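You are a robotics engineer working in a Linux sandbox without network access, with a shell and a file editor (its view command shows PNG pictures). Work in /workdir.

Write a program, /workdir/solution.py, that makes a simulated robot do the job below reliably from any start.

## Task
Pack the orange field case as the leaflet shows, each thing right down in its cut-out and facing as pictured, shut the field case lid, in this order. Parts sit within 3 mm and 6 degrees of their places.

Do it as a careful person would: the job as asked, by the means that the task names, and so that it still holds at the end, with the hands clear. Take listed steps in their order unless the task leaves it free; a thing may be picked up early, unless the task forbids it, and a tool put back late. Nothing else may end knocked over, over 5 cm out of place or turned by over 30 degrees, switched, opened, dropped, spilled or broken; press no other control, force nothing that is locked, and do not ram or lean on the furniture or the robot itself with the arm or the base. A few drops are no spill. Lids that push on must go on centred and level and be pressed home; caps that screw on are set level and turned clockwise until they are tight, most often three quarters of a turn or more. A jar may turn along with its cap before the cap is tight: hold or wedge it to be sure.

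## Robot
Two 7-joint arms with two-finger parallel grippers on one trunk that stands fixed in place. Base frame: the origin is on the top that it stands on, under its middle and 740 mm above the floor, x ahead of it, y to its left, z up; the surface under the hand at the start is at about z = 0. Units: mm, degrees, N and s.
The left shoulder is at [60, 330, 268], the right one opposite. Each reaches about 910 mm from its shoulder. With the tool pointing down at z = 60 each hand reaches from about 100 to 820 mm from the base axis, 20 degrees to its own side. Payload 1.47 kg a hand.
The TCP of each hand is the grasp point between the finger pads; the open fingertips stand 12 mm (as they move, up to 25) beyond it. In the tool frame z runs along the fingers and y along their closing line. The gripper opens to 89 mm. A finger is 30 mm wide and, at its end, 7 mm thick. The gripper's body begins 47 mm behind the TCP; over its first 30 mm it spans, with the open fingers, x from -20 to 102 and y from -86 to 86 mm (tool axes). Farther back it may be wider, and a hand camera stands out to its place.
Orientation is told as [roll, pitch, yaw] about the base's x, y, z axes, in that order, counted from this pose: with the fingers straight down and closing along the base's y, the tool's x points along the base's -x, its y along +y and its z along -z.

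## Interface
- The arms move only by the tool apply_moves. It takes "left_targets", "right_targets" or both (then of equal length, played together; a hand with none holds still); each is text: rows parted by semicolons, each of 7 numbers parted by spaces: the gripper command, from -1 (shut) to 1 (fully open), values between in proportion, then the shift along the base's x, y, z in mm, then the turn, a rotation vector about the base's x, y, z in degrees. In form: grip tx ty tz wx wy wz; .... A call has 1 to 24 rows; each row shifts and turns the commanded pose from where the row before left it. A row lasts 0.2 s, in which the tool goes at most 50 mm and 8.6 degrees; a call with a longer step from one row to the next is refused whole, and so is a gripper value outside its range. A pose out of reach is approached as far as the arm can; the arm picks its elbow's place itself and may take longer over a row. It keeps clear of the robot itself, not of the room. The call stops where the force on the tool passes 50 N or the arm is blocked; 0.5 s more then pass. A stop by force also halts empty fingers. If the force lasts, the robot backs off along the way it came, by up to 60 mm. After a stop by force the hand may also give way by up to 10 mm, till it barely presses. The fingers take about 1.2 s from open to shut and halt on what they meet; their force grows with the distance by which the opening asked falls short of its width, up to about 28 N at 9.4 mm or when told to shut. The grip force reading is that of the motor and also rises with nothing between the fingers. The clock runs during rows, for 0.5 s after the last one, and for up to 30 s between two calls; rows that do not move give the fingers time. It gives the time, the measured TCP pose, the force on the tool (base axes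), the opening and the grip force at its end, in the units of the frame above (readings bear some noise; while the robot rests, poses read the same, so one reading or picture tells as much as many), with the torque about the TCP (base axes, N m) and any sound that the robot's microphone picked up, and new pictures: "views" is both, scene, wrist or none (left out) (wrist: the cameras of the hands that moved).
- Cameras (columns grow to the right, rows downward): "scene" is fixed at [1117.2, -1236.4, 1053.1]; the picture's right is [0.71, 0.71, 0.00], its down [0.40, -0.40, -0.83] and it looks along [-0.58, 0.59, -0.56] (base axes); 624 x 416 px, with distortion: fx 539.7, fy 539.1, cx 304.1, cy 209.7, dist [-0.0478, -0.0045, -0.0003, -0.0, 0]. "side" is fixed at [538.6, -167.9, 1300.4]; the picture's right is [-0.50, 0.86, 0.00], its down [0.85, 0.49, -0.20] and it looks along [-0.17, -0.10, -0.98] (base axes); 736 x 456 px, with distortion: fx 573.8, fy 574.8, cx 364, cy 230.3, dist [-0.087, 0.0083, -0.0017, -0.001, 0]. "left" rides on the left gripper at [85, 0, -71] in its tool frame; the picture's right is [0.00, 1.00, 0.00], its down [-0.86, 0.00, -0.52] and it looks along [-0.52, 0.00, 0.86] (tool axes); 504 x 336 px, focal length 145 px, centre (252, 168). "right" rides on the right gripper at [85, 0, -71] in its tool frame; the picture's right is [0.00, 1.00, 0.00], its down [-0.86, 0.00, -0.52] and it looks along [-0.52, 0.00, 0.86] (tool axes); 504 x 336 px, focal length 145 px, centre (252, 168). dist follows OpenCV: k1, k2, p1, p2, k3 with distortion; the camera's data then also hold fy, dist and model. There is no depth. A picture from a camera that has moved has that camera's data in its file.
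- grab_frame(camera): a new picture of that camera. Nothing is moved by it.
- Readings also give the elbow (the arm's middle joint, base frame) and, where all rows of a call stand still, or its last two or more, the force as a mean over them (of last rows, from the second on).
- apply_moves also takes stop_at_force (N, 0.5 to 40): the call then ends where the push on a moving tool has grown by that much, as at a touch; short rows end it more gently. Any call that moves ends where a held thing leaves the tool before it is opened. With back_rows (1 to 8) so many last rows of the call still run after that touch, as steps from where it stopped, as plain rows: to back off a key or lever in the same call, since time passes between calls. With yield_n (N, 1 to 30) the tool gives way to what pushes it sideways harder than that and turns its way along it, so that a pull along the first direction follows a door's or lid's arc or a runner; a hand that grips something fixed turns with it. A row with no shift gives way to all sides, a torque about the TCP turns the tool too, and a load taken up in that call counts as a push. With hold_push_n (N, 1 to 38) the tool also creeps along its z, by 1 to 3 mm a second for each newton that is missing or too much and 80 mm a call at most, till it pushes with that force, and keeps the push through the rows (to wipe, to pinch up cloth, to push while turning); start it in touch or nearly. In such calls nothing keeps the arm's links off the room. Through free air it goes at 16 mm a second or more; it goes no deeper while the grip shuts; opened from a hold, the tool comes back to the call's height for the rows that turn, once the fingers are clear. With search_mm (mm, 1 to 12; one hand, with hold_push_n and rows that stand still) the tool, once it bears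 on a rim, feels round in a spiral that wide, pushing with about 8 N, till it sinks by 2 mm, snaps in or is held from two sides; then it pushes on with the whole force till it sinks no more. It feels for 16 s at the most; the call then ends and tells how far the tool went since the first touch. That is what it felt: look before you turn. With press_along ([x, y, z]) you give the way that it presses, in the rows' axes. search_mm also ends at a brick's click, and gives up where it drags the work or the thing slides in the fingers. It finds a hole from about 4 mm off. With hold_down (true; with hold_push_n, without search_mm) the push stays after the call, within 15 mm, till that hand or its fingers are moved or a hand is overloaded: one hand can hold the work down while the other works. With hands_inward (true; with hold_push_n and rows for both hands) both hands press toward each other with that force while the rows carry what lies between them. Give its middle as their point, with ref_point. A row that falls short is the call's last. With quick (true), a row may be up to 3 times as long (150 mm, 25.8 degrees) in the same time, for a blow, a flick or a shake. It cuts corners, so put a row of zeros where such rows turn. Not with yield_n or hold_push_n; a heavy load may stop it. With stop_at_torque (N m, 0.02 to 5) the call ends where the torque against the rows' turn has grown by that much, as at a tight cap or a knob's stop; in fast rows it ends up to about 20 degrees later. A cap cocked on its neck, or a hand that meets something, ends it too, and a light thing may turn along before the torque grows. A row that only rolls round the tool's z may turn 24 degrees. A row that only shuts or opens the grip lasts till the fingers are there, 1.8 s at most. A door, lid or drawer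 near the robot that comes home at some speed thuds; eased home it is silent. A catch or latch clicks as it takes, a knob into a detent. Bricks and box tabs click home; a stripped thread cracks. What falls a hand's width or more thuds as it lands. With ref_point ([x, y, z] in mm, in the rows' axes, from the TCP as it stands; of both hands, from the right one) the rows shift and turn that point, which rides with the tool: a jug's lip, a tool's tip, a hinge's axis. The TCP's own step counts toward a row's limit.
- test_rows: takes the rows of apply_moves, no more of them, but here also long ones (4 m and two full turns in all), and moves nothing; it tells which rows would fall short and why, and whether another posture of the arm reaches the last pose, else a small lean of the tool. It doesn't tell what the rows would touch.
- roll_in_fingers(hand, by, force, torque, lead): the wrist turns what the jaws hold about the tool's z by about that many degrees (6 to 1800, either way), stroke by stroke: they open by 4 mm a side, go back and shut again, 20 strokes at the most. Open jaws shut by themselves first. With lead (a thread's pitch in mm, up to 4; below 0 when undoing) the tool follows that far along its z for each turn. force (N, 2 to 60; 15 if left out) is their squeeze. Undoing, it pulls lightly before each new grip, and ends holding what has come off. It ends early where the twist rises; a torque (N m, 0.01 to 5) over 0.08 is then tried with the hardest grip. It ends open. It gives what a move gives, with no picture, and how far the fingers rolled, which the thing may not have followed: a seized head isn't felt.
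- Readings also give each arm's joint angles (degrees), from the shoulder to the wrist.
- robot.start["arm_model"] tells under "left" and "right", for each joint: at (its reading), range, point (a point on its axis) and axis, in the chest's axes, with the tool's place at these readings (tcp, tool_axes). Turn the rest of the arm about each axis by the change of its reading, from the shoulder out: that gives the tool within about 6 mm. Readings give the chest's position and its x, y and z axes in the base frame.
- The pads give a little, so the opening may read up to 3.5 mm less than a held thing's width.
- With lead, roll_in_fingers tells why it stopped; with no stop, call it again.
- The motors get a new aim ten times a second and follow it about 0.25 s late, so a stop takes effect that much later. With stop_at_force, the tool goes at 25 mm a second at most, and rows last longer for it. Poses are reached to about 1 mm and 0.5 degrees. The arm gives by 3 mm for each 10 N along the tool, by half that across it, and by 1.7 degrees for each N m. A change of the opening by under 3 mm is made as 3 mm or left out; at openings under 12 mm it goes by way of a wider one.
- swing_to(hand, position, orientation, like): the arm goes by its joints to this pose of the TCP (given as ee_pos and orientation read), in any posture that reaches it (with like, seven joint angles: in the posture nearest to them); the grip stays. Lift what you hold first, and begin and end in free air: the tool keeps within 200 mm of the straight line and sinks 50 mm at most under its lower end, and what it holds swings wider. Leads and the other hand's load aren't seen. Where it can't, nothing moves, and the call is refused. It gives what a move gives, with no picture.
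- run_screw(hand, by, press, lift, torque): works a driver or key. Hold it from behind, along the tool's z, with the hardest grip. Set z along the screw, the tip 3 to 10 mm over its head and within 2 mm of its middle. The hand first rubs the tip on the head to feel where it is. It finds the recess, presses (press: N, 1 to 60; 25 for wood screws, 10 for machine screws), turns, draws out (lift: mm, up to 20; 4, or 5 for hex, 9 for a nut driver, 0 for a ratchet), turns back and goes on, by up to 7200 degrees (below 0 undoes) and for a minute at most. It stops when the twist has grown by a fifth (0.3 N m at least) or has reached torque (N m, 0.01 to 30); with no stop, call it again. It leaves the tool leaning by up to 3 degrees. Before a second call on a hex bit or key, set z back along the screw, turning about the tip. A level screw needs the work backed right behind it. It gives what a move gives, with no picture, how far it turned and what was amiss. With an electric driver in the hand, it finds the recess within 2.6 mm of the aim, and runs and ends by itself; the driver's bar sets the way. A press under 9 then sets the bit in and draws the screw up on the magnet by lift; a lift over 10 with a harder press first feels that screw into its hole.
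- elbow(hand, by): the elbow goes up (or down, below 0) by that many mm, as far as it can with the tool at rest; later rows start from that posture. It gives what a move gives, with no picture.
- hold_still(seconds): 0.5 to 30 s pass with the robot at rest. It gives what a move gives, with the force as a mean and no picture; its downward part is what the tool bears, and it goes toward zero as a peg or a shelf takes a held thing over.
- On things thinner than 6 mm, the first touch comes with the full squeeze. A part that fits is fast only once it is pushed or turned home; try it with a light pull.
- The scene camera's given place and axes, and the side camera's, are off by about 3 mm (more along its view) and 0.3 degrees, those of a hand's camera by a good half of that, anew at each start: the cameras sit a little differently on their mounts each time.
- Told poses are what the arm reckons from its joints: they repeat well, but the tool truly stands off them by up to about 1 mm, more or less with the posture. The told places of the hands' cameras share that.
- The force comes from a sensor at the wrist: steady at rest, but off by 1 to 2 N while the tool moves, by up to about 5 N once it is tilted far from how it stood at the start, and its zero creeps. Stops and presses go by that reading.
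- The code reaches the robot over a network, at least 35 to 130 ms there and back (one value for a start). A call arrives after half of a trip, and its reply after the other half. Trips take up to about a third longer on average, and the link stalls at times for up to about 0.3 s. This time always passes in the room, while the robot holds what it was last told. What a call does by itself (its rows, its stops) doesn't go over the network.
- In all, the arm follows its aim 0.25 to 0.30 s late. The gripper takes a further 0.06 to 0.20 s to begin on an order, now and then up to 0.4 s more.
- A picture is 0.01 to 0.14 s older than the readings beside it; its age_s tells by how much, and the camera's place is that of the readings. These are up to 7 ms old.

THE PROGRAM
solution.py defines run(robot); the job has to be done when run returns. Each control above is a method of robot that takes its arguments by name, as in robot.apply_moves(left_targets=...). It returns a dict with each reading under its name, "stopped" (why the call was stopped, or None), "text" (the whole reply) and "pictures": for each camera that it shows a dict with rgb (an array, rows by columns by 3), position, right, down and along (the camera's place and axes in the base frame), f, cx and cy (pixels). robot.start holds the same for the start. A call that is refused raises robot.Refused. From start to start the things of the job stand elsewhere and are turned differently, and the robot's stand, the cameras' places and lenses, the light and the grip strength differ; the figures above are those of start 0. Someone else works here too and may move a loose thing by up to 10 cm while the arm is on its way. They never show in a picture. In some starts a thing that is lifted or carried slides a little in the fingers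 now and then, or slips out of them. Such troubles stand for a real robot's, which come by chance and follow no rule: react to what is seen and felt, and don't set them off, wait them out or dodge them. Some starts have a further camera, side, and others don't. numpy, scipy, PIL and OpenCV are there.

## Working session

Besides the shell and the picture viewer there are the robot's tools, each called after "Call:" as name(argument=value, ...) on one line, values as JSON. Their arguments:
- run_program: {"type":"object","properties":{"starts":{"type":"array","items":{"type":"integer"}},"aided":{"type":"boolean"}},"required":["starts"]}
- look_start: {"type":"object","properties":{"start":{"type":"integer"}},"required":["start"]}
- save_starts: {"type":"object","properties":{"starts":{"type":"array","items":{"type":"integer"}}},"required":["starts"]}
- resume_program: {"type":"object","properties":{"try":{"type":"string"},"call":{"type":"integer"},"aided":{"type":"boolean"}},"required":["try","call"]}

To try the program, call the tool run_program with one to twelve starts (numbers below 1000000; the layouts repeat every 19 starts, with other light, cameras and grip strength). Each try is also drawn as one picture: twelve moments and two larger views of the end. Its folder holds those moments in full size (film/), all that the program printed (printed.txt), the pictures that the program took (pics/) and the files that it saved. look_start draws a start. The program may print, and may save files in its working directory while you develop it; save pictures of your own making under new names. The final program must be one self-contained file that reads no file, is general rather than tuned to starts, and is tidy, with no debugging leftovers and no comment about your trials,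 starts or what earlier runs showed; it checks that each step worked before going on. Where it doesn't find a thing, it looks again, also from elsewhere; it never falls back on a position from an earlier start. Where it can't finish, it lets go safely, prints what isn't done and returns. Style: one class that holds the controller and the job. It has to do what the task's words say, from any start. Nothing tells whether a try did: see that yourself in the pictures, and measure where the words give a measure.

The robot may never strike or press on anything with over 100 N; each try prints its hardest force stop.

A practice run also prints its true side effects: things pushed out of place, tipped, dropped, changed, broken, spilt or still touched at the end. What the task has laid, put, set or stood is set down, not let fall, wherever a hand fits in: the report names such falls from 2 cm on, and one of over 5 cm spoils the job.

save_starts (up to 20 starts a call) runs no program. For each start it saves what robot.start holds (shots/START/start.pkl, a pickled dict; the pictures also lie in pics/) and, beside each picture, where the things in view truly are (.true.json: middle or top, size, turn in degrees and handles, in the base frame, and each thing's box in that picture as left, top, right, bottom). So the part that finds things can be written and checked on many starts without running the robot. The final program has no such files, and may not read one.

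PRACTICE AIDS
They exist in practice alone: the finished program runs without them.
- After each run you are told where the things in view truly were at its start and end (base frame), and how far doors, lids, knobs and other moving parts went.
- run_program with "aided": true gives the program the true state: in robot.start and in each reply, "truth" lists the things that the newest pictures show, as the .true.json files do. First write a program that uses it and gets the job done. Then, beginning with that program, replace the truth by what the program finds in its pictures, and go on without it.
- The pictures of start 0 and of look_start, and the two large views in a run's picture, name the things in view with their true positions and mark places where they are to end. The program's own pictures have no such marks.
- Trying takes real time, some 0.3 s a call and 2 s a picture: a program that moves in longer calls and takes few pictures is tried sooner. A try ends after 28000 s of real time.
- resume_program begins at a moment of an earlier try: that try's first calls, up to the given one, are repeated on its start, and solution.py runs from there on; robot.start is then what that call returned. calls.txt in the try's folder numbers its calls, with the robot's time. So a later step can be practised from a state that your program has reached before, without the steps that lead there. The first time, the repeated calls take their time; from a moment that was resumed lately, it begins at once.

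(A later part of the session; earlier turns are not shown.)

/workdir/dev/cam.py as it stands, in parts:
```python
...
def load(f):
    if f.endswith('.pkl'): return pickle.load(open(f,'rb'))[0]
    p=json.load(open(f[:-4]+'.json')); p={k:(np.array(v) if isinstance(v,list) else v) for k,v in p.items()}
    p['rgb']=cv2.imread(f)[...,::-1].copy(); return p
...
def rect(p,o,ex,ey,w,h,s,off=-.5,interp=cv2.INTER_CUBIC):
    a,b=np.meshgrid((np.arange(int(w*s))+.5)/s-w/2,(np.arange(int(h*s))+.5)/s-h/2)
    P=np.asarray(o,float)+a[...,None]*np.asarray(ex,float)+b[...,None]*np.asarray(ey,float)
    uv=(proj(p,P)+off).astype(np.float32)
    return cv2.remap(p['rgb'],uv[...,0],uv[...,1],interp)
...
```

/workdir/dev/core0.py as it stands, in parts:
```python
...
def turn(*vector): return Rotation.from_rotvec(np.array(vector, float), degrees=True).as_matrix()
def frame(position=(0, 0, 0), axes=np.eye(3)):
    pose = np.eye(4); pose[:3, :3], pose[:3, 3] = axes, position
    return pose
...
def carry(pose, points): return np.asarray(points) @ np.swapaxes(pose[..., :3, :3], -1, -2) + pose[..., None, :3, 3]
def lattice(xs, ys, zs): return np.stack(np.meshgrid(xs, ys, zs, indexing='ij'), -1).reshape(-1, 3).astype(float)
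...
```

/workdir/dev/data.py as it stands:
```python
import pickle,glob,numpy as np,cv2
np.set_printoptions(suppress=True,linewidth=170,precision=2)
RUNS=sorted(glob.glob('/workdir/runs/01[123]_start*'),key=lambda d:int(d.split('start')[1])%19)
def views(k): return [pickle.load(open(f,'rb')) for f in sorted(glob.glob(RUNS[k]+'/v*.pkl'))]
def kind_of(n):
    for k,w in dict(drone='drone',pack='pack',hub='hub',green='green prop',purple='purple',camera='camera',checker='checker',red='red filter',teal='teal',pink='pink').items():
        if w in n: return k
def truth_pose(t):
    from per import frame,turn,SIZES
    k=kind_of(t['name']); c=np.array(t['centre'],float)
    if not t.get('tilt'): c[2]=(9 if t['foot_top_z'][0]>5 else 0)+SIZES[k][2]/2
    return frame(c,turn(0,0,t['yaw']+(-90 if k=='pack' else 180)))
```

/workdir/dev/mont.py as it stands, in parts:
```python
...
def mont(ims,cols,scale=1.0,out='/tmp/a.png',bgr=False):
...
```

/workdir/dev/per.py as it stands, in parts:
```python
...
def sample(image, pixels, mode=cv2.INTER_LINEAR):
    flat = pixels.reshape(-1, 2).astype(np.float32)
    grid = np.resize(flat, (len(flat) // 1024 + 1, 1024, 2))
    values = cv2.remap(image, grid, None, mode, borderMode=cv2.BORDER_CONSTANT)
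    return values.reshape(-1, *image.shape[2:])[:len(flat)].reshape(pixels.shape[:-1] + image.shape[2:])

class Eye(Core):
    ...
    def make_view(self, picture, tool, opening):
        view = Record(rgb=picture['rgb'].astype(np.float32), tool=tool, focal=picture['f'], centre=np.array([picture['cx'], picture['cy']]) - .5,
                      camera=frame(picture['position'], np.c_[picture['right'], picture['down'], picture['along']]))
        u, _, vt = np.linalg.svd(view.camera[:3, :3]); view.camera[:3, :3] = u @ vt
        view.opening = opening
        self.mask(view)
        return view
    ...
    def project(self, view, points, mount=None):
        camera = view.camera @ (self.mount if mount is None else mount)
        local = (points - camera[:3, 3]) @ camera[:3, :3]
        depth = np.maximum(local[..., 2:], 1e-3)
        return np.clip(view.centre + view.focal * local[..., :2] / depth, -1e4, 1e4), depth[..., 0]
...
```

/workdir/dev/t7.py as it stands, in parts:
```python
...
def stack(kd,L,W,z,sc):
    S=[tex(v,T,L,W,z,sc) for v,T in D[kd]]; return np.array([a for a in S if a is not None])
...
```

```bash
cd /workdir; cat dev/mont.py dev/t8.py dev/t7.py dev/t4.py; ls runs runs/011* | head -60
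```

```text
import sys,cv2,numpy as np
def mont(ims,cols,scale=1.0,out='/tmp/a.png',bgr=False):
    ims=[cv2.resize(i,None,fx=scale,fy=scale,interpolation=cv2.INTER_CUBIC) if scale!=1 else i for i in ims]
    h=max(i.shape[0] for i in ims); w=max(i.shape[1] for i in ims)
    rows=(len(ims)+cols-1)//cols
    W=np.zeros((rows*h,cols*w,3),np.uint8)
    for k,i in enumerate(ims):
        if i.ndim==2: i=np.dstack([i]*3)
        W[k//cols*h:k//cols*h+i.shape[0],k%cols*w:k%cols*w+i.shape[1]]=np.clip(i,0,255)
    cv2.imwrite(out,W if bgr else W[...,::-1])
if __name__=='__main__':
    mont([cv2.imread(f) for f in sys.argv[3:]],int(sys.argv[1]),float(sys.argv[2]),bgr=True)
from data import *; from per import *; from mont import *
cal=pickle.load(open('cal.pkl','rb')); C={}
def box(x,y,z): return lattice(np.linspace(*x,5) if len(x)>1 else x,np.linspace(*y,4) if len(y)>1 else y,np.linspace(*z,3) if len(z)>1 else z)
G={}
for k in range(19):
    V=views(k); s=Eye(); s.case,s.mount=cal[k]; off=s.case[:3,3]-np.round(s.case[:3,3],-1)
    W=[s.make_view(p,p['tool'],p['width']) for p in V]
    def get(v,P):
        uv=s.project(v,P)[0]; return sample(v.rgb,uv)[sample(v.free,uv)>.99]
    fl=np.concatenate([get(v,carry(s.case,box((-75,-55),(-115,-40),[31]))) for v in W[:5]]); fo=np.concatenate([get(v,carry(s.case,box((30,45),(10,135),[51]))) for v in W[:5]])
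    g=np.median(fl/fl[:,1:2],0); g2=np.median(fo/fo[:,1:2],0)
    def add(c,a):
        if len(a): C.setdefault(c,[]).append(np.c_[a/g,np.full(len(a),k)])
    mat=[];wood=[]
    for p,v in zip(V,W):
        if p['tag']=='home': continue
        a=get(v,carry(s.case,box((-130,130),(-385,-170),[9]))); b=get(v,carry(s.case,box((-130,130),(170,385),[9]))); a=np.r_[a,b]; a=a[(a[:,1]>1.15*a[:,0])&(a[:,1]>a[:,2])]; add('mat',a); mat.append(a)
        a=get(v,carry(s.case,np.r_[box((150,190),(-500,500),[0]),box((-130,190),(440,500),[0]),box((-100,190),(-500,-440),[0])])); a=a[(a[:,0]>1.15*a[:,2])&(a[:,0]<1.5*a[:,1])]; add('wood',a); wood.append(a)
        if p['tag']=='case':
            add('foam',get(v,carry(s.case,box((30,45),(10,135),[51])))); add('floor',get(v,carry(s.case,box((-70,-55),(-105,-50),[31])))); add('orange',get(v,carry(s.case,box([103],(-120,120),[53]))))
        else: add('orange2',get(v,carry(s.case,box((-90,90),[150*np.sign(s.eye(v)[1]+250)],(20,45)))) if abs(s.eye(v)[1]+250)>220 else [])
        for t in p['truth']:
            kd=kind_of(t['name'])
            if not kd or t.get('tilt'): continue
            T=truth_pose(t); T[:3,3]+=off; E=carry(np.linalg.inv(T),s.eye(v)[None])[0]; L,Wd,H=np.array(SIZES[kd])/2
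            if np.linalg.norm(E)>260 or E[2]<.6*np.linalg.norm(E): continue
            top=dict(drone=dict(drone=box((35,45),(-8,8),[16]),cream=box((-38,22),(-5,5),[19]),prop=box((-30,0),[21,-21],[18]),tipg=box([11],[21,-21],[18])),pack=dict(pack=box((-30,8),[-6.5,6.5],[17]),white=box((31,34),(-3,3),[17.5])),
                     hub=dict(hub=box((-40,40),[-6,6],[18]),port=box([11],[0],[18])),green=dict(green=box((42,48),(-6,6),[18]),white=box((12,30),[1],[18])),purple=dict(purple=box((42,48),(-6,6),[18])),
                     camera=dict(camera=box((-17,-5),[-8,8],[17.5]),lens=box((5,11),(-3,3),[20])),checker=dict(checker=box((-21,-9),[-8,8],[17.5]),screen=box((0,17),(-5,5),[18]))).get(kd) or {kd:box((-3,3),[-9,9],[19])}
            for c,P in top.items(): add(c,get(v,carry(T,P)))
            if kd==kind_of(p['tag']):
                for ax,h in ((0,L),(1,Wd)):
                    if abs(E[ax])>h+45 and kd!='drone':
                        P=box((-4,4),[h],(-8,10)) if ax else box([h],(-4,4),(-8,8)); P[:,ax]*=np.sign(E[ax]); add(kd+' side',get(v,carry(T,P)))
    m=np.median(np.concatenate(mat),0)/g; w=np.median(np.concatenate(wood),0)/g
    print(k,g,g2,m,m/m[1],w,w/w[1]); G[k]=g
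C={c:np.concatenate(a) for c,a in C.items()}; pickle.dump((C,G),open('col.pkl','wb'))
for c,a in C.items():
    h=cv2.cvtColor(a[None,:,:3].astype(np.float32)/255,cv2.COLOR_RGB2HSV)[0]; z=np.exp(1j*np.radians(h[:,0])); m=np.degrees(np.angle(z.mean()))%360; h[:,0]=m+(h[:,0]-m+180)%360-180
    q=np.percentile(h,[3,50,97],axis=0); print('%-13s %6d hue %4.0f %4.0f %4.0f  sat %.2f %.2f %.2f  val %.2f %.2f %.2f'%(c,len(a),*q.T.ravel()))
from data import *; from per import *; from mont import *
cal=pickle.load(open('cal.pkl','rb')); D={k:[] for k in SIZES}
for k in range(19):
    V=views(k); s=Eye(); s.case,s.mount=cal[k]; off=s.case[:3,3]-np.round(s.case[:3,3],-1)
    for p in V:
        if not p['tag'].startswith('close'): continue
        v=s.make_view(p,p['tool'],p['width']); v.camera=v.camera@s.mount; v.rgb=p['rgb']; del v.free
        for t in p['truth']:
            kd=kind_of(t['name'])
            if kd and kd==kind_of(p['tag']) and not t.get('tilt') and np.linalg.norm(np.array(t['centre'])-v.camera[:3,3])<200:
                T=truth_pose(t); T[:3,3]+=off; D[kd].append((v,T))
s=Eye()
def tex(v,T,L,W,z,sc):
    G=lattice(np.arange(-L/2,L/2,1/sc)+.5/sc,np.arange(-W/2,W/2,1/sc)+.5/sc,[z]).reshape(int(L*sc),-1,3)
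    uv=s.project(v,carry(T,G))[0]
    if uv[...,1].max()>200 or uv.min()<0: return None
    return sample(v.rgb.astype(np.float32),uv,cv2.INTER_CUBIC)
def stack(kd,L,W,z,sc):
    S=[tex(v,T,L,W,z,sc) for v,T in D[kd]]; return np.array([a for a in S if a is not None])
if __name__=='__main__':
  out=[]
  for kd,zs in (('drone',(19,17,15)),('pack',(17.5,16.5)),('hub',(18,17)),('purple',(18.5,17.5)),('camera',(20.5,19,17.5,16)),('checker',(18,17)),('red',(19,))):
    L,W,H=SIZES[kd]
    for z in zs:
        S=stack(kd,L+10,W+10,z,6); m=S.mean(0).transpose(1,0,2)[::-1]; im=(255*np.clip(m/m.max(),0,1)**.8).astype(np.uint8).copy()
        for a in range(-70,71,5):
            u=int((a+L/2+5)*6); cv2.line(im,(u,0),(u,10 if a%10==0 else 5),(255,255,0)); u=int((a+W/2+5)*6); cv2.line(im,(0,u),(10 if a%10==0 else 5,u),(255,255,0))
        cv2.putText(im,'%s %.1f'%(kd,z),(14,24),0,.45,(255,0,0)); out.append(im)
  C=np.zeros((1500,1570,3),np.uint8); x=y=h=0
  for im in out:
    if x+im.shape[1]>1570: x=0;y+=h+4;h=0
    if y+im.shape[0]>1500: break
    C[y:y+im.shape[0],x:x+im.shape[1]]=im; x+=im.shape[1]+4; h=max(h,im.shape[0])
  mont([C],1)
import sys
from data import *; from cam import *; from mont import *
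names=sys.argv[1].split(','); ks=eval(sys.argv[2]); S=int(sys.argv[3]); out=[]
for k in ks:
    V=views(k)
    for nm in names:
        n=0
        for p in V:
            if p['tag'].startswith('close') and nm in p['tag'] and n<3:
                T=[t for t in p['truth'] if nm in t['name'] and 'size' in t]
                if not T: continue
                t=min(T,key=lambda t:np.linalg.norm(np.array(t['centre'])-p['position']))
                d=np.array(t['centre'])-p['position']; d/=np.linalg.norm(d); ex=np.cross(d,-np.array(p['down'])); ex/=np.linalg.norm(ex); ey=np.cross(d,ex)
                im=rect(p,t['centre'],ex,ey,S,S,250/S); out.append(255*(im/255.)**.8); n+=1
mont(out,6)
runs:
002_start2
003_start3
004_start3
005_start2
006_start12
007_start12
008_start2
009_start2
010_start2
011_start1
011_start5
012_start117
012_start137
012_start177
012_start197
012_start217
012_start237
012_start57
012_start97
013_start257
013_start277
013_start297
013_start317
013_start337
013_start357
013_start377
013_start397
013_start417

runs/011_start1:
calls.txt
film
film.png
pics
printed.txt
solution.py
v001.pkl
v002.pkl
v003.pkl
v004.pkl
v005.pkl
v006.pkl
v007.pkl
v008.pkl
v009.pkl
v010.pkl
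v011.pkl
v012.pkl
v013.pkl
v014.pkl
v015.pkl
v016.pkl
v017.pkl
v018.pkl
v019.pkl
v020.pkl
v021.pkl
v022.pkl
v023.pkl
```

View /workdir/start0/pics/000_scene.png

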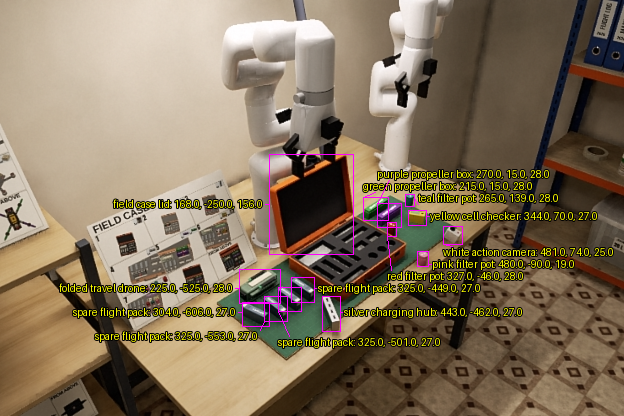

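```bash
cd /workdir/dev; cat > t9.py <<'E'
from data import *
for k in range(19):
    V=views(k); seen={}
    for p in V:
        for t in p['truth']:
            kd=kind_of(t['name'])
            if 'lid' in t['name']: c=np.array(t['pivot'])+[108,0,-53]
            if kd and 'size' in t: seen[(kd,tuple(np.round(np.array(t['centre'])/20)))]=t
    print(k,int(c[0]),' | '.join('%s %d,%d,%d y%d%s'%(kd[0][:3],*(np.array(t['centre'])-c),t['yaw'],' T%d'%t['tilt'] if t.get('tilt') else '') for kd,t in sorted(seen.items(),key=lambda a:a[0][0])))
print([t for t in seen.values() if t.get('tilt')][:1], t)
E
python t9.py
```

```text
0 320 cam 161,324,25 y9 T15 | che 24,320,27 y29 | dro -95,-275,28 y90 | gre -105,265,28 y90 | hub 123,-212,27 y149 | pac -16,-356,27 y-77 | pac 5,-303,27 y90 | pac 5,-251,27 y90 | pac 5,-199,27 y90 | pin 160,160,19 y75 | pur -50,265,28 y90 | red 7,204,28 y5 | tea -55,389,28 y138
1 420 cam 139,424,14 y-27 T90 | che 29,357,27 y-31 | dro -102,-404,27 y106 T7 | gre -49,204,28 y-8 | hub 164,-381,11 y-84 T90 | pac 5,-355,27 y90 | pac 5,-303,27 y90 | pac 5,-251,27 y90 | pac 68,-212,27 y-4 | pac 60,-323,27 y86 | pin 77,193,28 y-9 | pur 8,255,28 y-10 | red 159,179,14 y90 T90 | tea -43,363,28 y-103
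2 420 cam 74,199,30 y161 | che 35,332,27 y-8 | dro -95,-275,28 y90 | gre -105,265,28 y90 | hub 167,-255,11 y-87 T90 | pac 5,-355,27 y90 | pac 5,-303,27 y90 | pac 5,-251,27 y90 | pac 5,-199,27 y90 | pin 111,374,28 y50 | pur -50,265,28 y90 | red -3,206,28 y150 | tea -176,354,14 y-90 T90
3 420 cam 157,287,26 y-154 T14 | che 36,341,27 y15 | dro -95,-275,28 y90 | gre -105,265,28 y90 | hub 135,-334,27 y-176 | pac 5,-355,27 y90 | pac 5,-303,27 y90 | pac 5,-251,27 y90 | pac 5,-199,27 y90 | pin 86,420,14 y-3 T90 | pur -35,297,28 y-101 | red -43,389,28 y120 | tea 10,198,28 y104
4 370 cam 150,231,27 y158 T19 | che 22,357,27 y-72 | dro -95,-275,28 y90 | gre -105,265,28 y90 | hub 138,-322,27 y-17 | pac 5,-355,27 y90 | pac 5,-303,27 y90 | pac 18,-250,27 y107 | pac 108,-216,27 y152 | pin 91,285,28 y-79 | pur -36,271,28 y77 | red 160,302,19 y-132 | tea -39,362,28 y117
5 320 cam -44,207,30 y-81 | che 15,310,27 y90 | dro -95,-275,28 y90 | gre 137,427,11 y178 T90 | hub 128,-246,27 y-104 | pac 5,-355,27 y90 | pac 5,-303,27 y90 | pac 5,-251,27 y90 | pac 5,-199,27 y90 | pin 68,251,28 y118 | pur -47,315,28 y-113 | red 165,270,14 y89 T90 | tea 23,380,28 y73
6 420 cam -22,188,30 y-135 | che 27,297,27 y17 | dro -95,-275,28 y90 | gre -105,265,28 y90 | hub 134,-211,27 y117 | pac 5,-355,27 y90 | pac 5,-303,27 y90 | pac 5,-251,27 y90 | pac 5,-199,27 y90 | pin 121,331,28 y47 | pur -52,297,28 y110 | red 55,420,14 y176 T90 | tea 162,173,19 y94
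7 420 cam 161,269,25 y158 T13 | che 9,263,27 y-53 | dro -95,-275,28 y90 | gre -55,176,28 y180 | hub 158,-234,24 y131 T10 | pac 5,-355,27 y90 | pac 5,-303,27 y90 | pac 5,-251,27 y90 | pac 27,-197,27 y53 | pin 39,189,28 y112 | pur -48,336,28 y165 | red 69,268,28 y-79 | tea 95,370,28 y122
8 420 cam 160,0,21 y92 | che 17,339,27 y-97 | dro -95,-275,28 y90 | gre -105,265,28 y90 | hub 155,-285,24 y-57 T11 | pac 5,-355,27 y90 | pac 5,-303,27 y90 | pac 5,-251,27 y90 | pac 5,-199,27 y90 | pin 174,264,14 y-91 T90 | pur -50,265,28 y90 | red -51,387,28 y50 | tea 12,424,14 y4 T90
9 420 cam 15,225,30 y90 | che 15,310,27 y90 | dro -95,-275,28 y90 | gre 90,383,28 y-146 | hub 123,-361,27 y-96 | pac 5,-355,27 y90 | pac 5,-303,27 y90 | pac 5,-251,27 y90 | pac 5,-199,27 y90 | pin 158,133,19 y172 | pur -50,265,28 y90 | red 71,283,28 y-38 | tea -28,417,14 y-180 T90
10 420 cam 22,378,30 y60 | che 15,310,27 y90 | dro -95,-275,28 y90 | gre -105,265,28 y90 | hub 126,-305,27 y151 | pac 5,-355,27 y90 | pac 5,-303,27 y90 | pac 5,-251,27 y90 | pac 5,-199,27 y90 | pin 72,245,28 y-62 | pur -50,265,28 y90 | red -134,176,28 y-79 | tea 161,191,14 y-89 T90
11 420 cam 21,192,30 y138 | che 30,352,27 y-73 | dro -95,-275,28 y90 | gre -105,265,28 y90 | hub 123,-370,27 y-25 | pac 5,-355,27 y90 | pac 5,-303,27 y90 | pac 5,-251,27 y90 | pac 5,-199,27 y90 | pin 162,301,19 y-63 | pur -50,265,28 y90 | red -64,371,28 y89 | tea 181,243,14 y86 T90
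12 320 cam 27,186,30 y-89 | che 31,321,27 y-113 | dro -95,-275,28 y90 | gre -105,265,28 y90 | hub 121,-361,27 y88 | pac -11,-359,27 y131 | pac 5,-303,27 y90 | pac -17,-253,27 y80 | pac 101,-209,27 y-134 | pin -28,386,28 y-4 | pur -50,265,28 y90 | red 125,263,28 y119 | tea 111,364,28 y-101
13 420 cam -74,350,30 y-170 | che 15,310,27 y90 | dro -95,-275,28 y90 | gre -108,180,28 y-5 | hub 153,-293,25 y-116 T13 | pac 14,-354,27 y-106 | pac 5,-303,27 y90 | pac 5,-251,27 y90 | pac -17,-201,27 y95 | pin 12,234,28 y-117 | pur -50,265,28 y90 | red 157,317,19 y15 | tea 115,250,28 y-155
14 320 cam 15,225,30 y90 | che 36,335,27 y-71 | dro -95,-275,28 y90 | gre -105,265,28 y90 | hub 162,-340,18 y90 | pac 5,-355,27 y90 | pac 5,-303,27 y90 | pac 27,-250,27 y-55 | pac 5,-199,27 y90 | pin 120,321,28 y-8 | pur -50,265,28 y90 | red 156,230,19 y-10 | tea 65,424,14 y-5 T90
15 420 cam 157,206,26 y129 T15 | che 27,296,27 y-98 | dro -95,-275,28 y90 | gre 67,404,25 y145 T11 | hub 112,-301,27 y-22 | pac 5,-355,27 y90 | pac 5,-303,27 y90 | pac 5,-251,27 y90 | pac 124,-211,27 y-5 | pin 93,317,28 y82 | pur -50,265,28 y90 | red -44,362,28 y-29 | tea 169,263,14 y89 T90
16 420 cam 169,198,14 y-93 T90 | che 15,357,27 y153 | dro -109,-376,28 y-176 | gre -105,265,28 y90 | hub 157,-329,24 y57 T11 | pac 5,-355,27 y90 | pac 5,-303,27 y90 | pac 5,-251,27 y90 | pac 107,-202,27 y155 | pin 62,275,28 y82 | pur -50,265,28 y90 | red 162,74,19 y164 | tea 136,371,28 y-175
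17 370 cam 172,258,14 y109 T90 | che 24,254,27 y-160 | dro -95,-275,28 y90 | gre -96,217,28 y-91 | hub 161,5,18 y-88 | pac 39,-357,27 y111 | pac 5,-303,27 y90 | pac 5,-251,27 y90 | pac 135,-192,27 y112 | pin 163,364,14 y88 T90 | pur -50,265,28 y90 | red 41,385,28 y-144 | tea -21,375,28 y-149
18 420 cam -21,193,30 y68 | che 15,310,27 y90 | dro -95,-275,28 y90 | gre -105,265,28 y90 | hub 106,-199,27 y35 | pac 5,-355,27 y90 | pac 5,-303,27 y90 | pac 5,-251,27 y90 | pac 5,-199,27 y90 | pin 105,276,28 y-84 | pur -47,349,28 y-74 | red 120,421,14 y-176 T90 | tea 18,386,28 y116
[{'name': 'red filter pot', 'centre': [540.0, 171.0, 14.0], 'size': [28.0, 28.0, 38.0], 'yaw': -176.0, 'tilt': 90, 'foot_top_z': [-2.0, 30.0]}] {'name': 'orange field case', 'centre': [432.0, -250.0, 31.0], 'size': [300.0, 234.0, 44.0], 'yaw': 90.0, 'tilt': 0, 'foot_top_z': [9.0, 53.0]}
```

```bash
cd /workdir/dev; python t7.py
```

```text
(no output)
```

View /tmp/a.png

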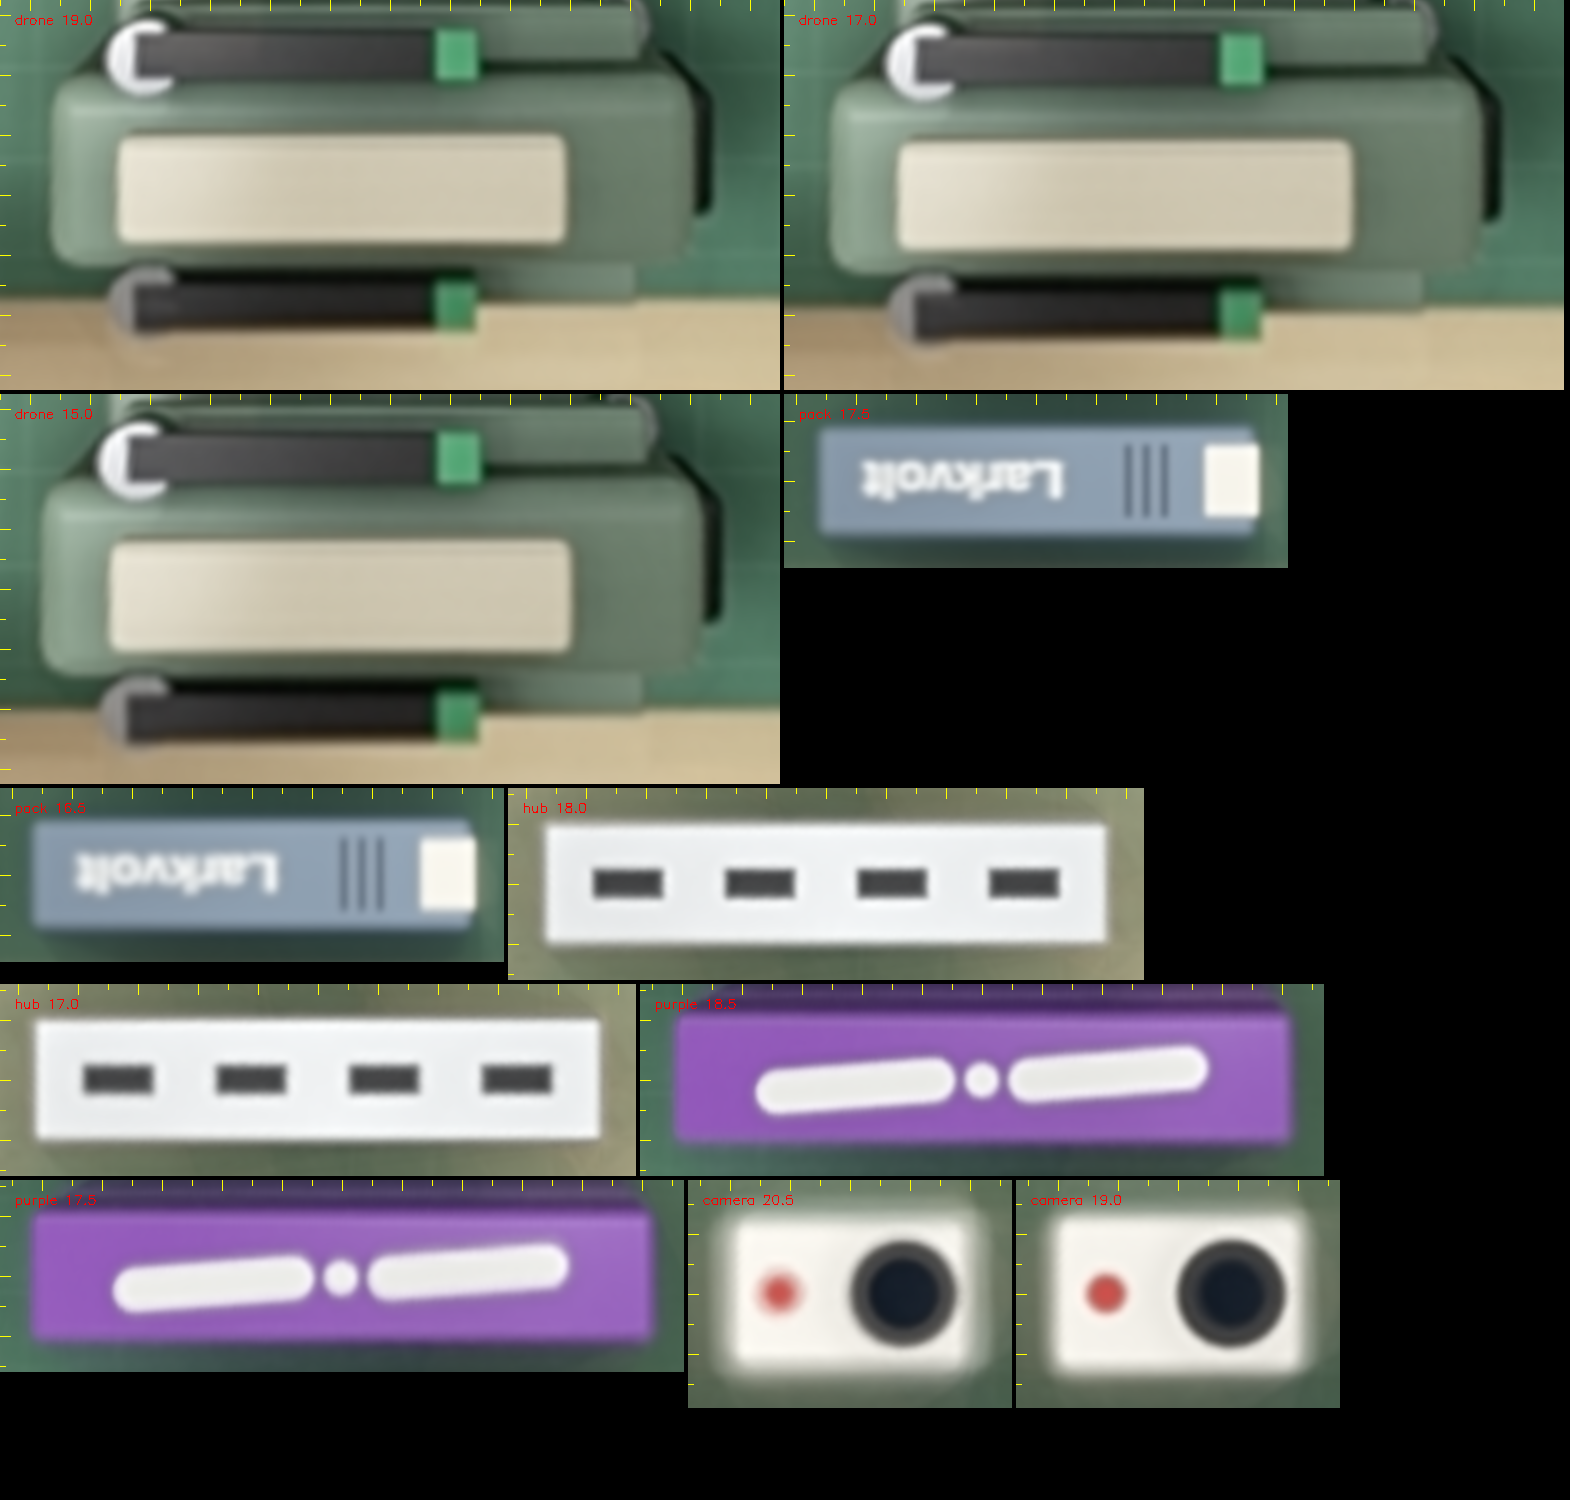

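```bash
cd /workdir/dev; cat > t10.py <<'E'
from t7 import *
out=[]
for kd,zs in (('camera',(17.5,)),('checker',(18,17,15.5)),('red',(19,))):
    L,W,H=SIZES[kd]
    for z in zs:
        S=stack(kd,L+10,W+10,z,6); m=S.mean(0).transpose(1,0,2)[::-1]; im=(255*np.clip(m/m.max(),0,1)**.8).astype(np.uint8).copy()
        for a in range(-70,71,5):
            u=int((a+L/2+5)*6); cv2.line(im,(u,0),(u,10 if a%10==0 else 5),(255,255,0)); u=int((a+W/2+5)*6); cv2.line(im,(0,u),(10 if a%10==0 else 5,u),(255,255,0))
        cv2.putText(im,'%s %.1f'%(kd,z),(14,24),0,.45,(255,0,0)); out.append(im)
mont(out,3)
for k in (0,1,2):
    V=views(k); print({t['name'] for p in V for t in p['truth']}); print([t for p in V for t in p['truth'] if 'leaf' in t['name']][:1])
E
python t10.py
```

```text
{'field case lid', 'folded travel drone', 'orange field case', 'green propeller box', 'teal filter pot', 'yellow cell checker', 'spare flight pack', 'green kit board', 'silver charging hub', 'pink filter pot', 'field case leaflet', 'purple propeller box', 'red filter pot', 'white action camera'}
[{'name': 'field case leaflet', 'centre': [21.0, -647.0, 133.0], 'size': [420.0, 193.0, 265.0], 'yaw': 89.0, 'tilt': 0, 'foot_top_z': [0.0, 265.0]}]
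{'field case lid', 'folded travel drone', 'orange field case', 'green propeller box', 'teal filter pot', 'yellow cell checker', 'spare flight pack', 'green kit board', 'silver charging hub', 'pink filter pot', 'field case leaflet', 'purple propeller box', 'red filter pot', 'white action camera'}
[{'name': 'field case leaflet', 'centre': [132.0, -637.0, 133.0], 'size': [420.0, 193.0, 265.0], 'yaw': 85.0, 'tilt': 0, 'foot_top_z': [0.0, 265.0]}]
{'field case lid', 'folded travel drone', 'orange field case', 'green propeller box', 'teal filter pot', 'yellow cell checker', 'spare flight pack', 'green kit board', 'silver charging hub', 'pink filter pot', 'field case leaflet', 'purple propeller box', 'red filter pot', 'white action camera'}
[{'name': 'field case leaflet', 'centre': [56.0, -643.0, 133.0], 'size': [420.0, 193.0, 265.0], 'yaw': 98.0, 'tilt': 0, 'foot_top_z': [0.0, 265.0]}]
```

View /tmp/a.png

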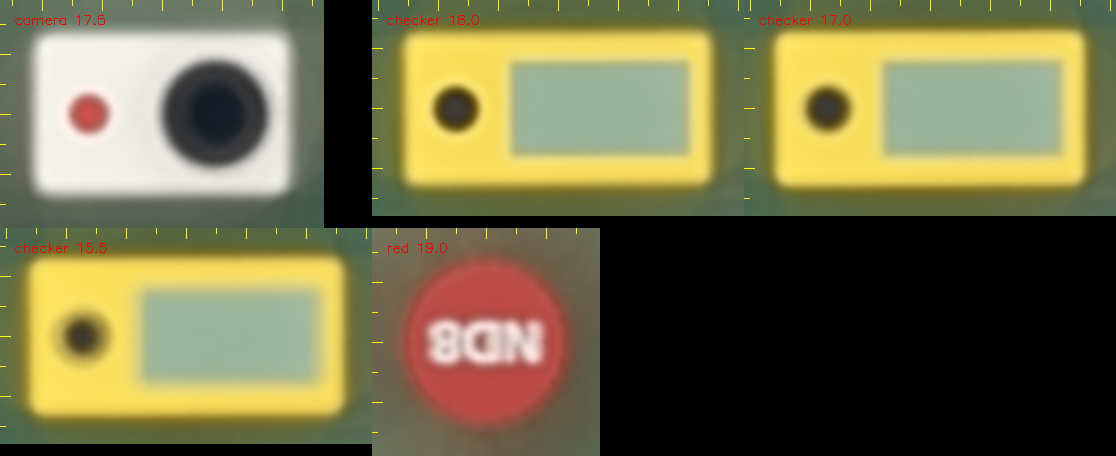

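```bash
cd /workdir/dev; cat > t11.py <<'E'
from data import *; from per import *; from mont import *
cal=pickle.load(open('cal.pkl','rb')); out=[]
for k in range(19):
    V=views(k); s=Eye(); s.case,s.mount=cal[k]
    t=[t for p in V for t in p['truth'] if 'leaf' in t['name']][0]
    T=frame(np.array(t['centre'])+turn(0,0,t['yaw']-90)@[0,0,0],turn(0,0,t['yaw']-90)@turn(0,-29,0))
    G=lattice([0],np.arange(-215,215,1.1),np.arange(150,-155,-1.1)).reshape(391,-1,3).transpose(1,0,2)
    best=None
    for p in V:
        v=s.make_view(p,p['tool'],p['width']); uv,d=s.project(v,carry(T,G)); f=sample(v.free,uv)
        area=abs(np.cross(np.r_[uv[200,201]-uv[200,200],0],np.r_[uv[201,200]-uv[200,200],0])[2])
        sc=f[100:].mean()**4*area
        if best is None or sc>best[0]: best=(sc,sample(v.rgb,uv,cv2.INTER_CUBIC))
    out.append(255*np.clip(best[1]/np.percentile(best[1],95),0,1)**.8)
mont(out,4)
E
python t11.py
```

```text
(no output)
```

View /tmp/a.png

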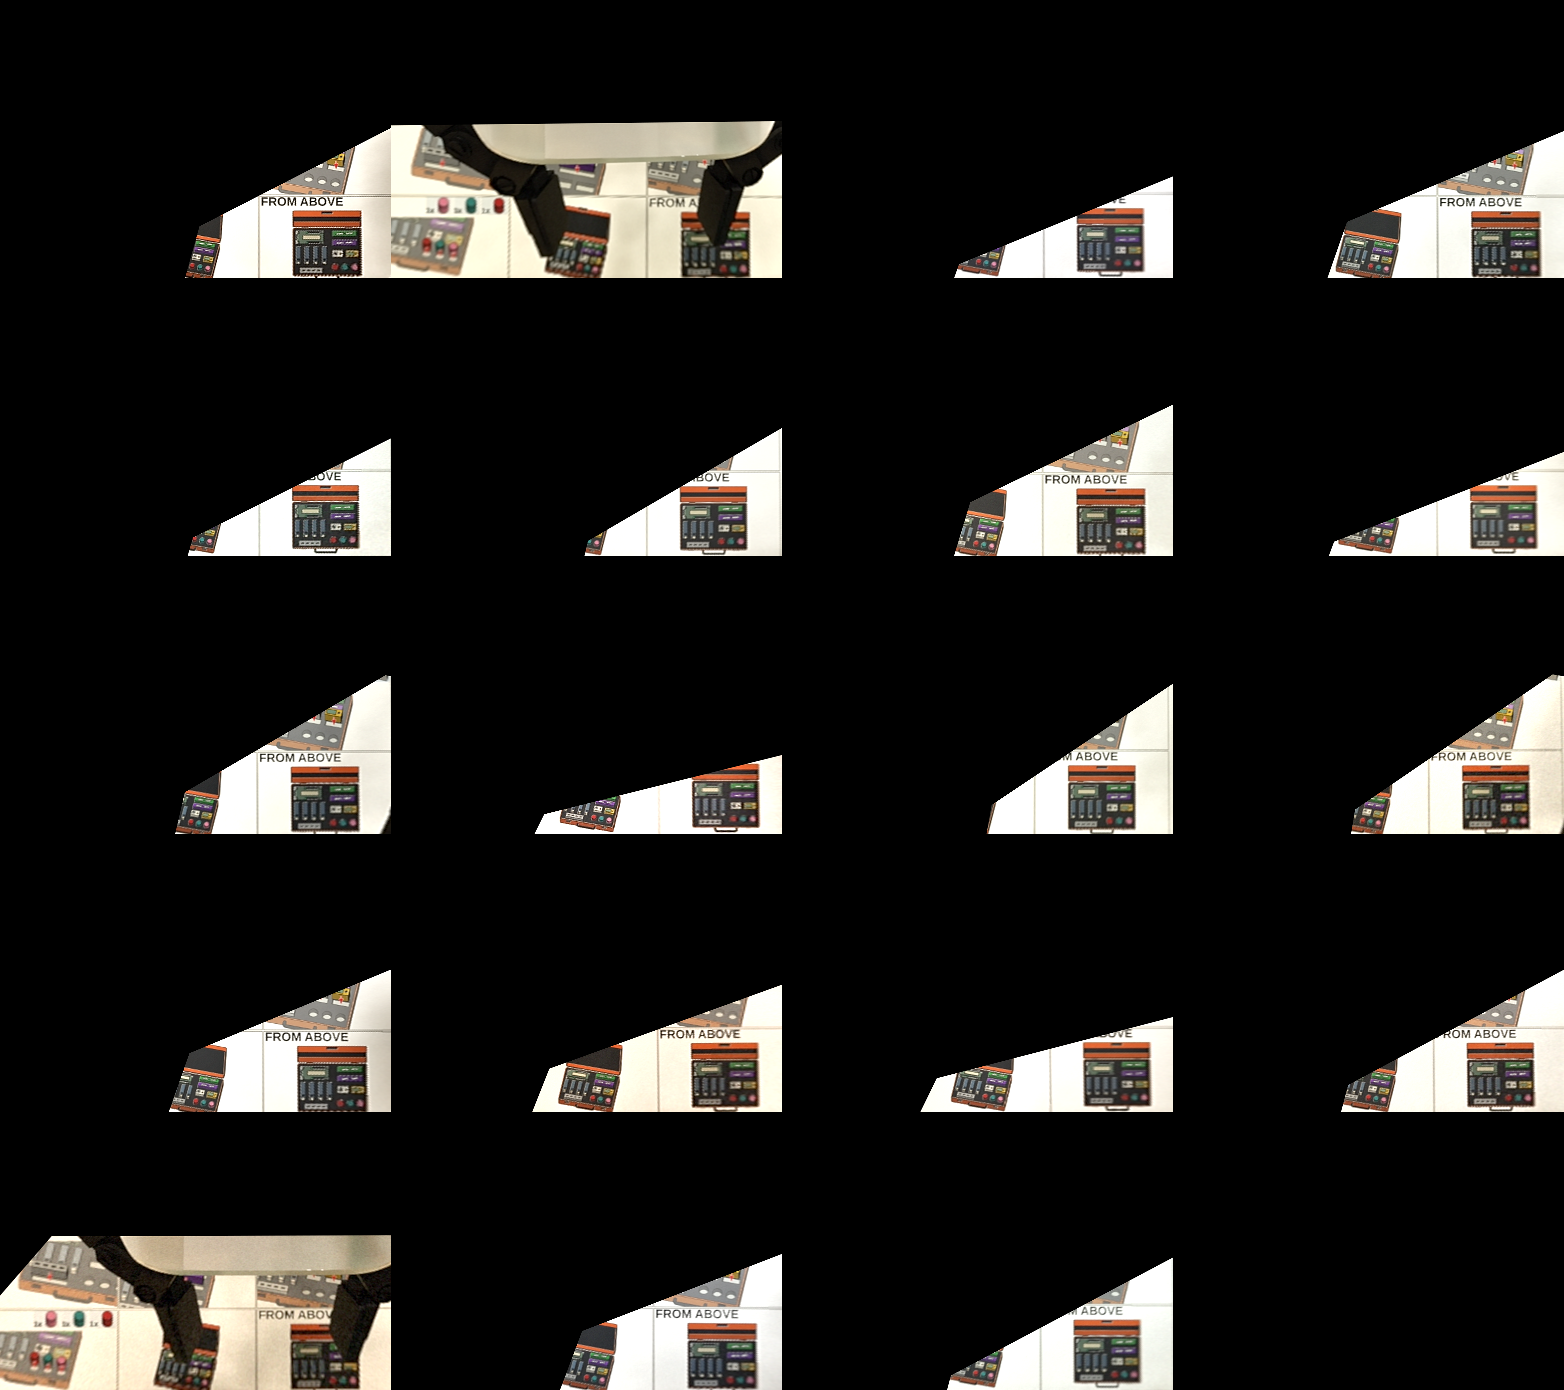

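```bash
cd /workdir/dev; cat > t12.py <<'E'
import sys
from data import *; from cam import *; from mont import *
S=250; out=[]
for k,nm in [(1,'red'),(2,'teal'),(3,'pink'),(8,'pink'),(9,'teal'),(18,'red'),(1,'camera'),(16,'camera'),(1,'hub'),(5,'green prop')]:
    V=views(k); n=0
    for p in V:
        if p['tag'].startswith('close') and nm in p['tag'] and n<3:
            T=[t for t in p['truth'] if nm in t['name'] and 'size' in t]
            if not T: continue
            t=T[0]
            d=np.array(t['centre'])-p['position']; d/=np.linalg.norm(d); ex=np.cross(d,-np.array(p['down'])); ex/=np.linalg.norm(ex); ey=np.cross(d,ex)
            w=130 if nm in('hub','green prop') else 80
            im=rect(p,t['centre'],ex,ey,w,w,250/w); out.append(255*(im/255.)**.8); n+=1
    out+= [out[-1]*0]*(3-n)
mont(out,6)
E
python t12.py; python -c "
import pickle;s=pickle.load(open('/workdir/shots/0/start.pkl','rb'));print(s['arm_model']['right']['range'],s['arm_model']['left']['range'],s['arm_model']['right']['point'],s['arm_model']['right']['axis'])"
```

```text
[[-175.0, 175.0], [-116.0, 118.0], [-175.0, 175.0], [-3.0, 181.0], [-175.0, 175.0], [-95.0, 178.0], [-175.0, 175.0]] [[-175.0, 175.0], [-116.0, 118.0], [-175.0, 175.0], [-3.0, 181.0], [-175.0, 175.0], [-95.0, 178.0], [-175.0, 175.0]] [[60.0, -330.0, 0.0], [60.0, -330.0, 0.0], [13.4, -319.0, 289.1], [60.7, -340.1, 297.5], [342.9, -469.8, 461.5], [342.9, -469.8, 461.5], [412.1, -500.8, 364.4]] [[0.0, 0.0, 1.0], [0.2296, 0.9733, 0.0], [-0.159, 0.0375, 0.9866], [0.403, 0.9147, 0.0302], [0.8804, -0.3964, 0.2604], [0.4103, 0.9119, 0.0011], [-0.0012, 0.0017, -1.0]]
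```

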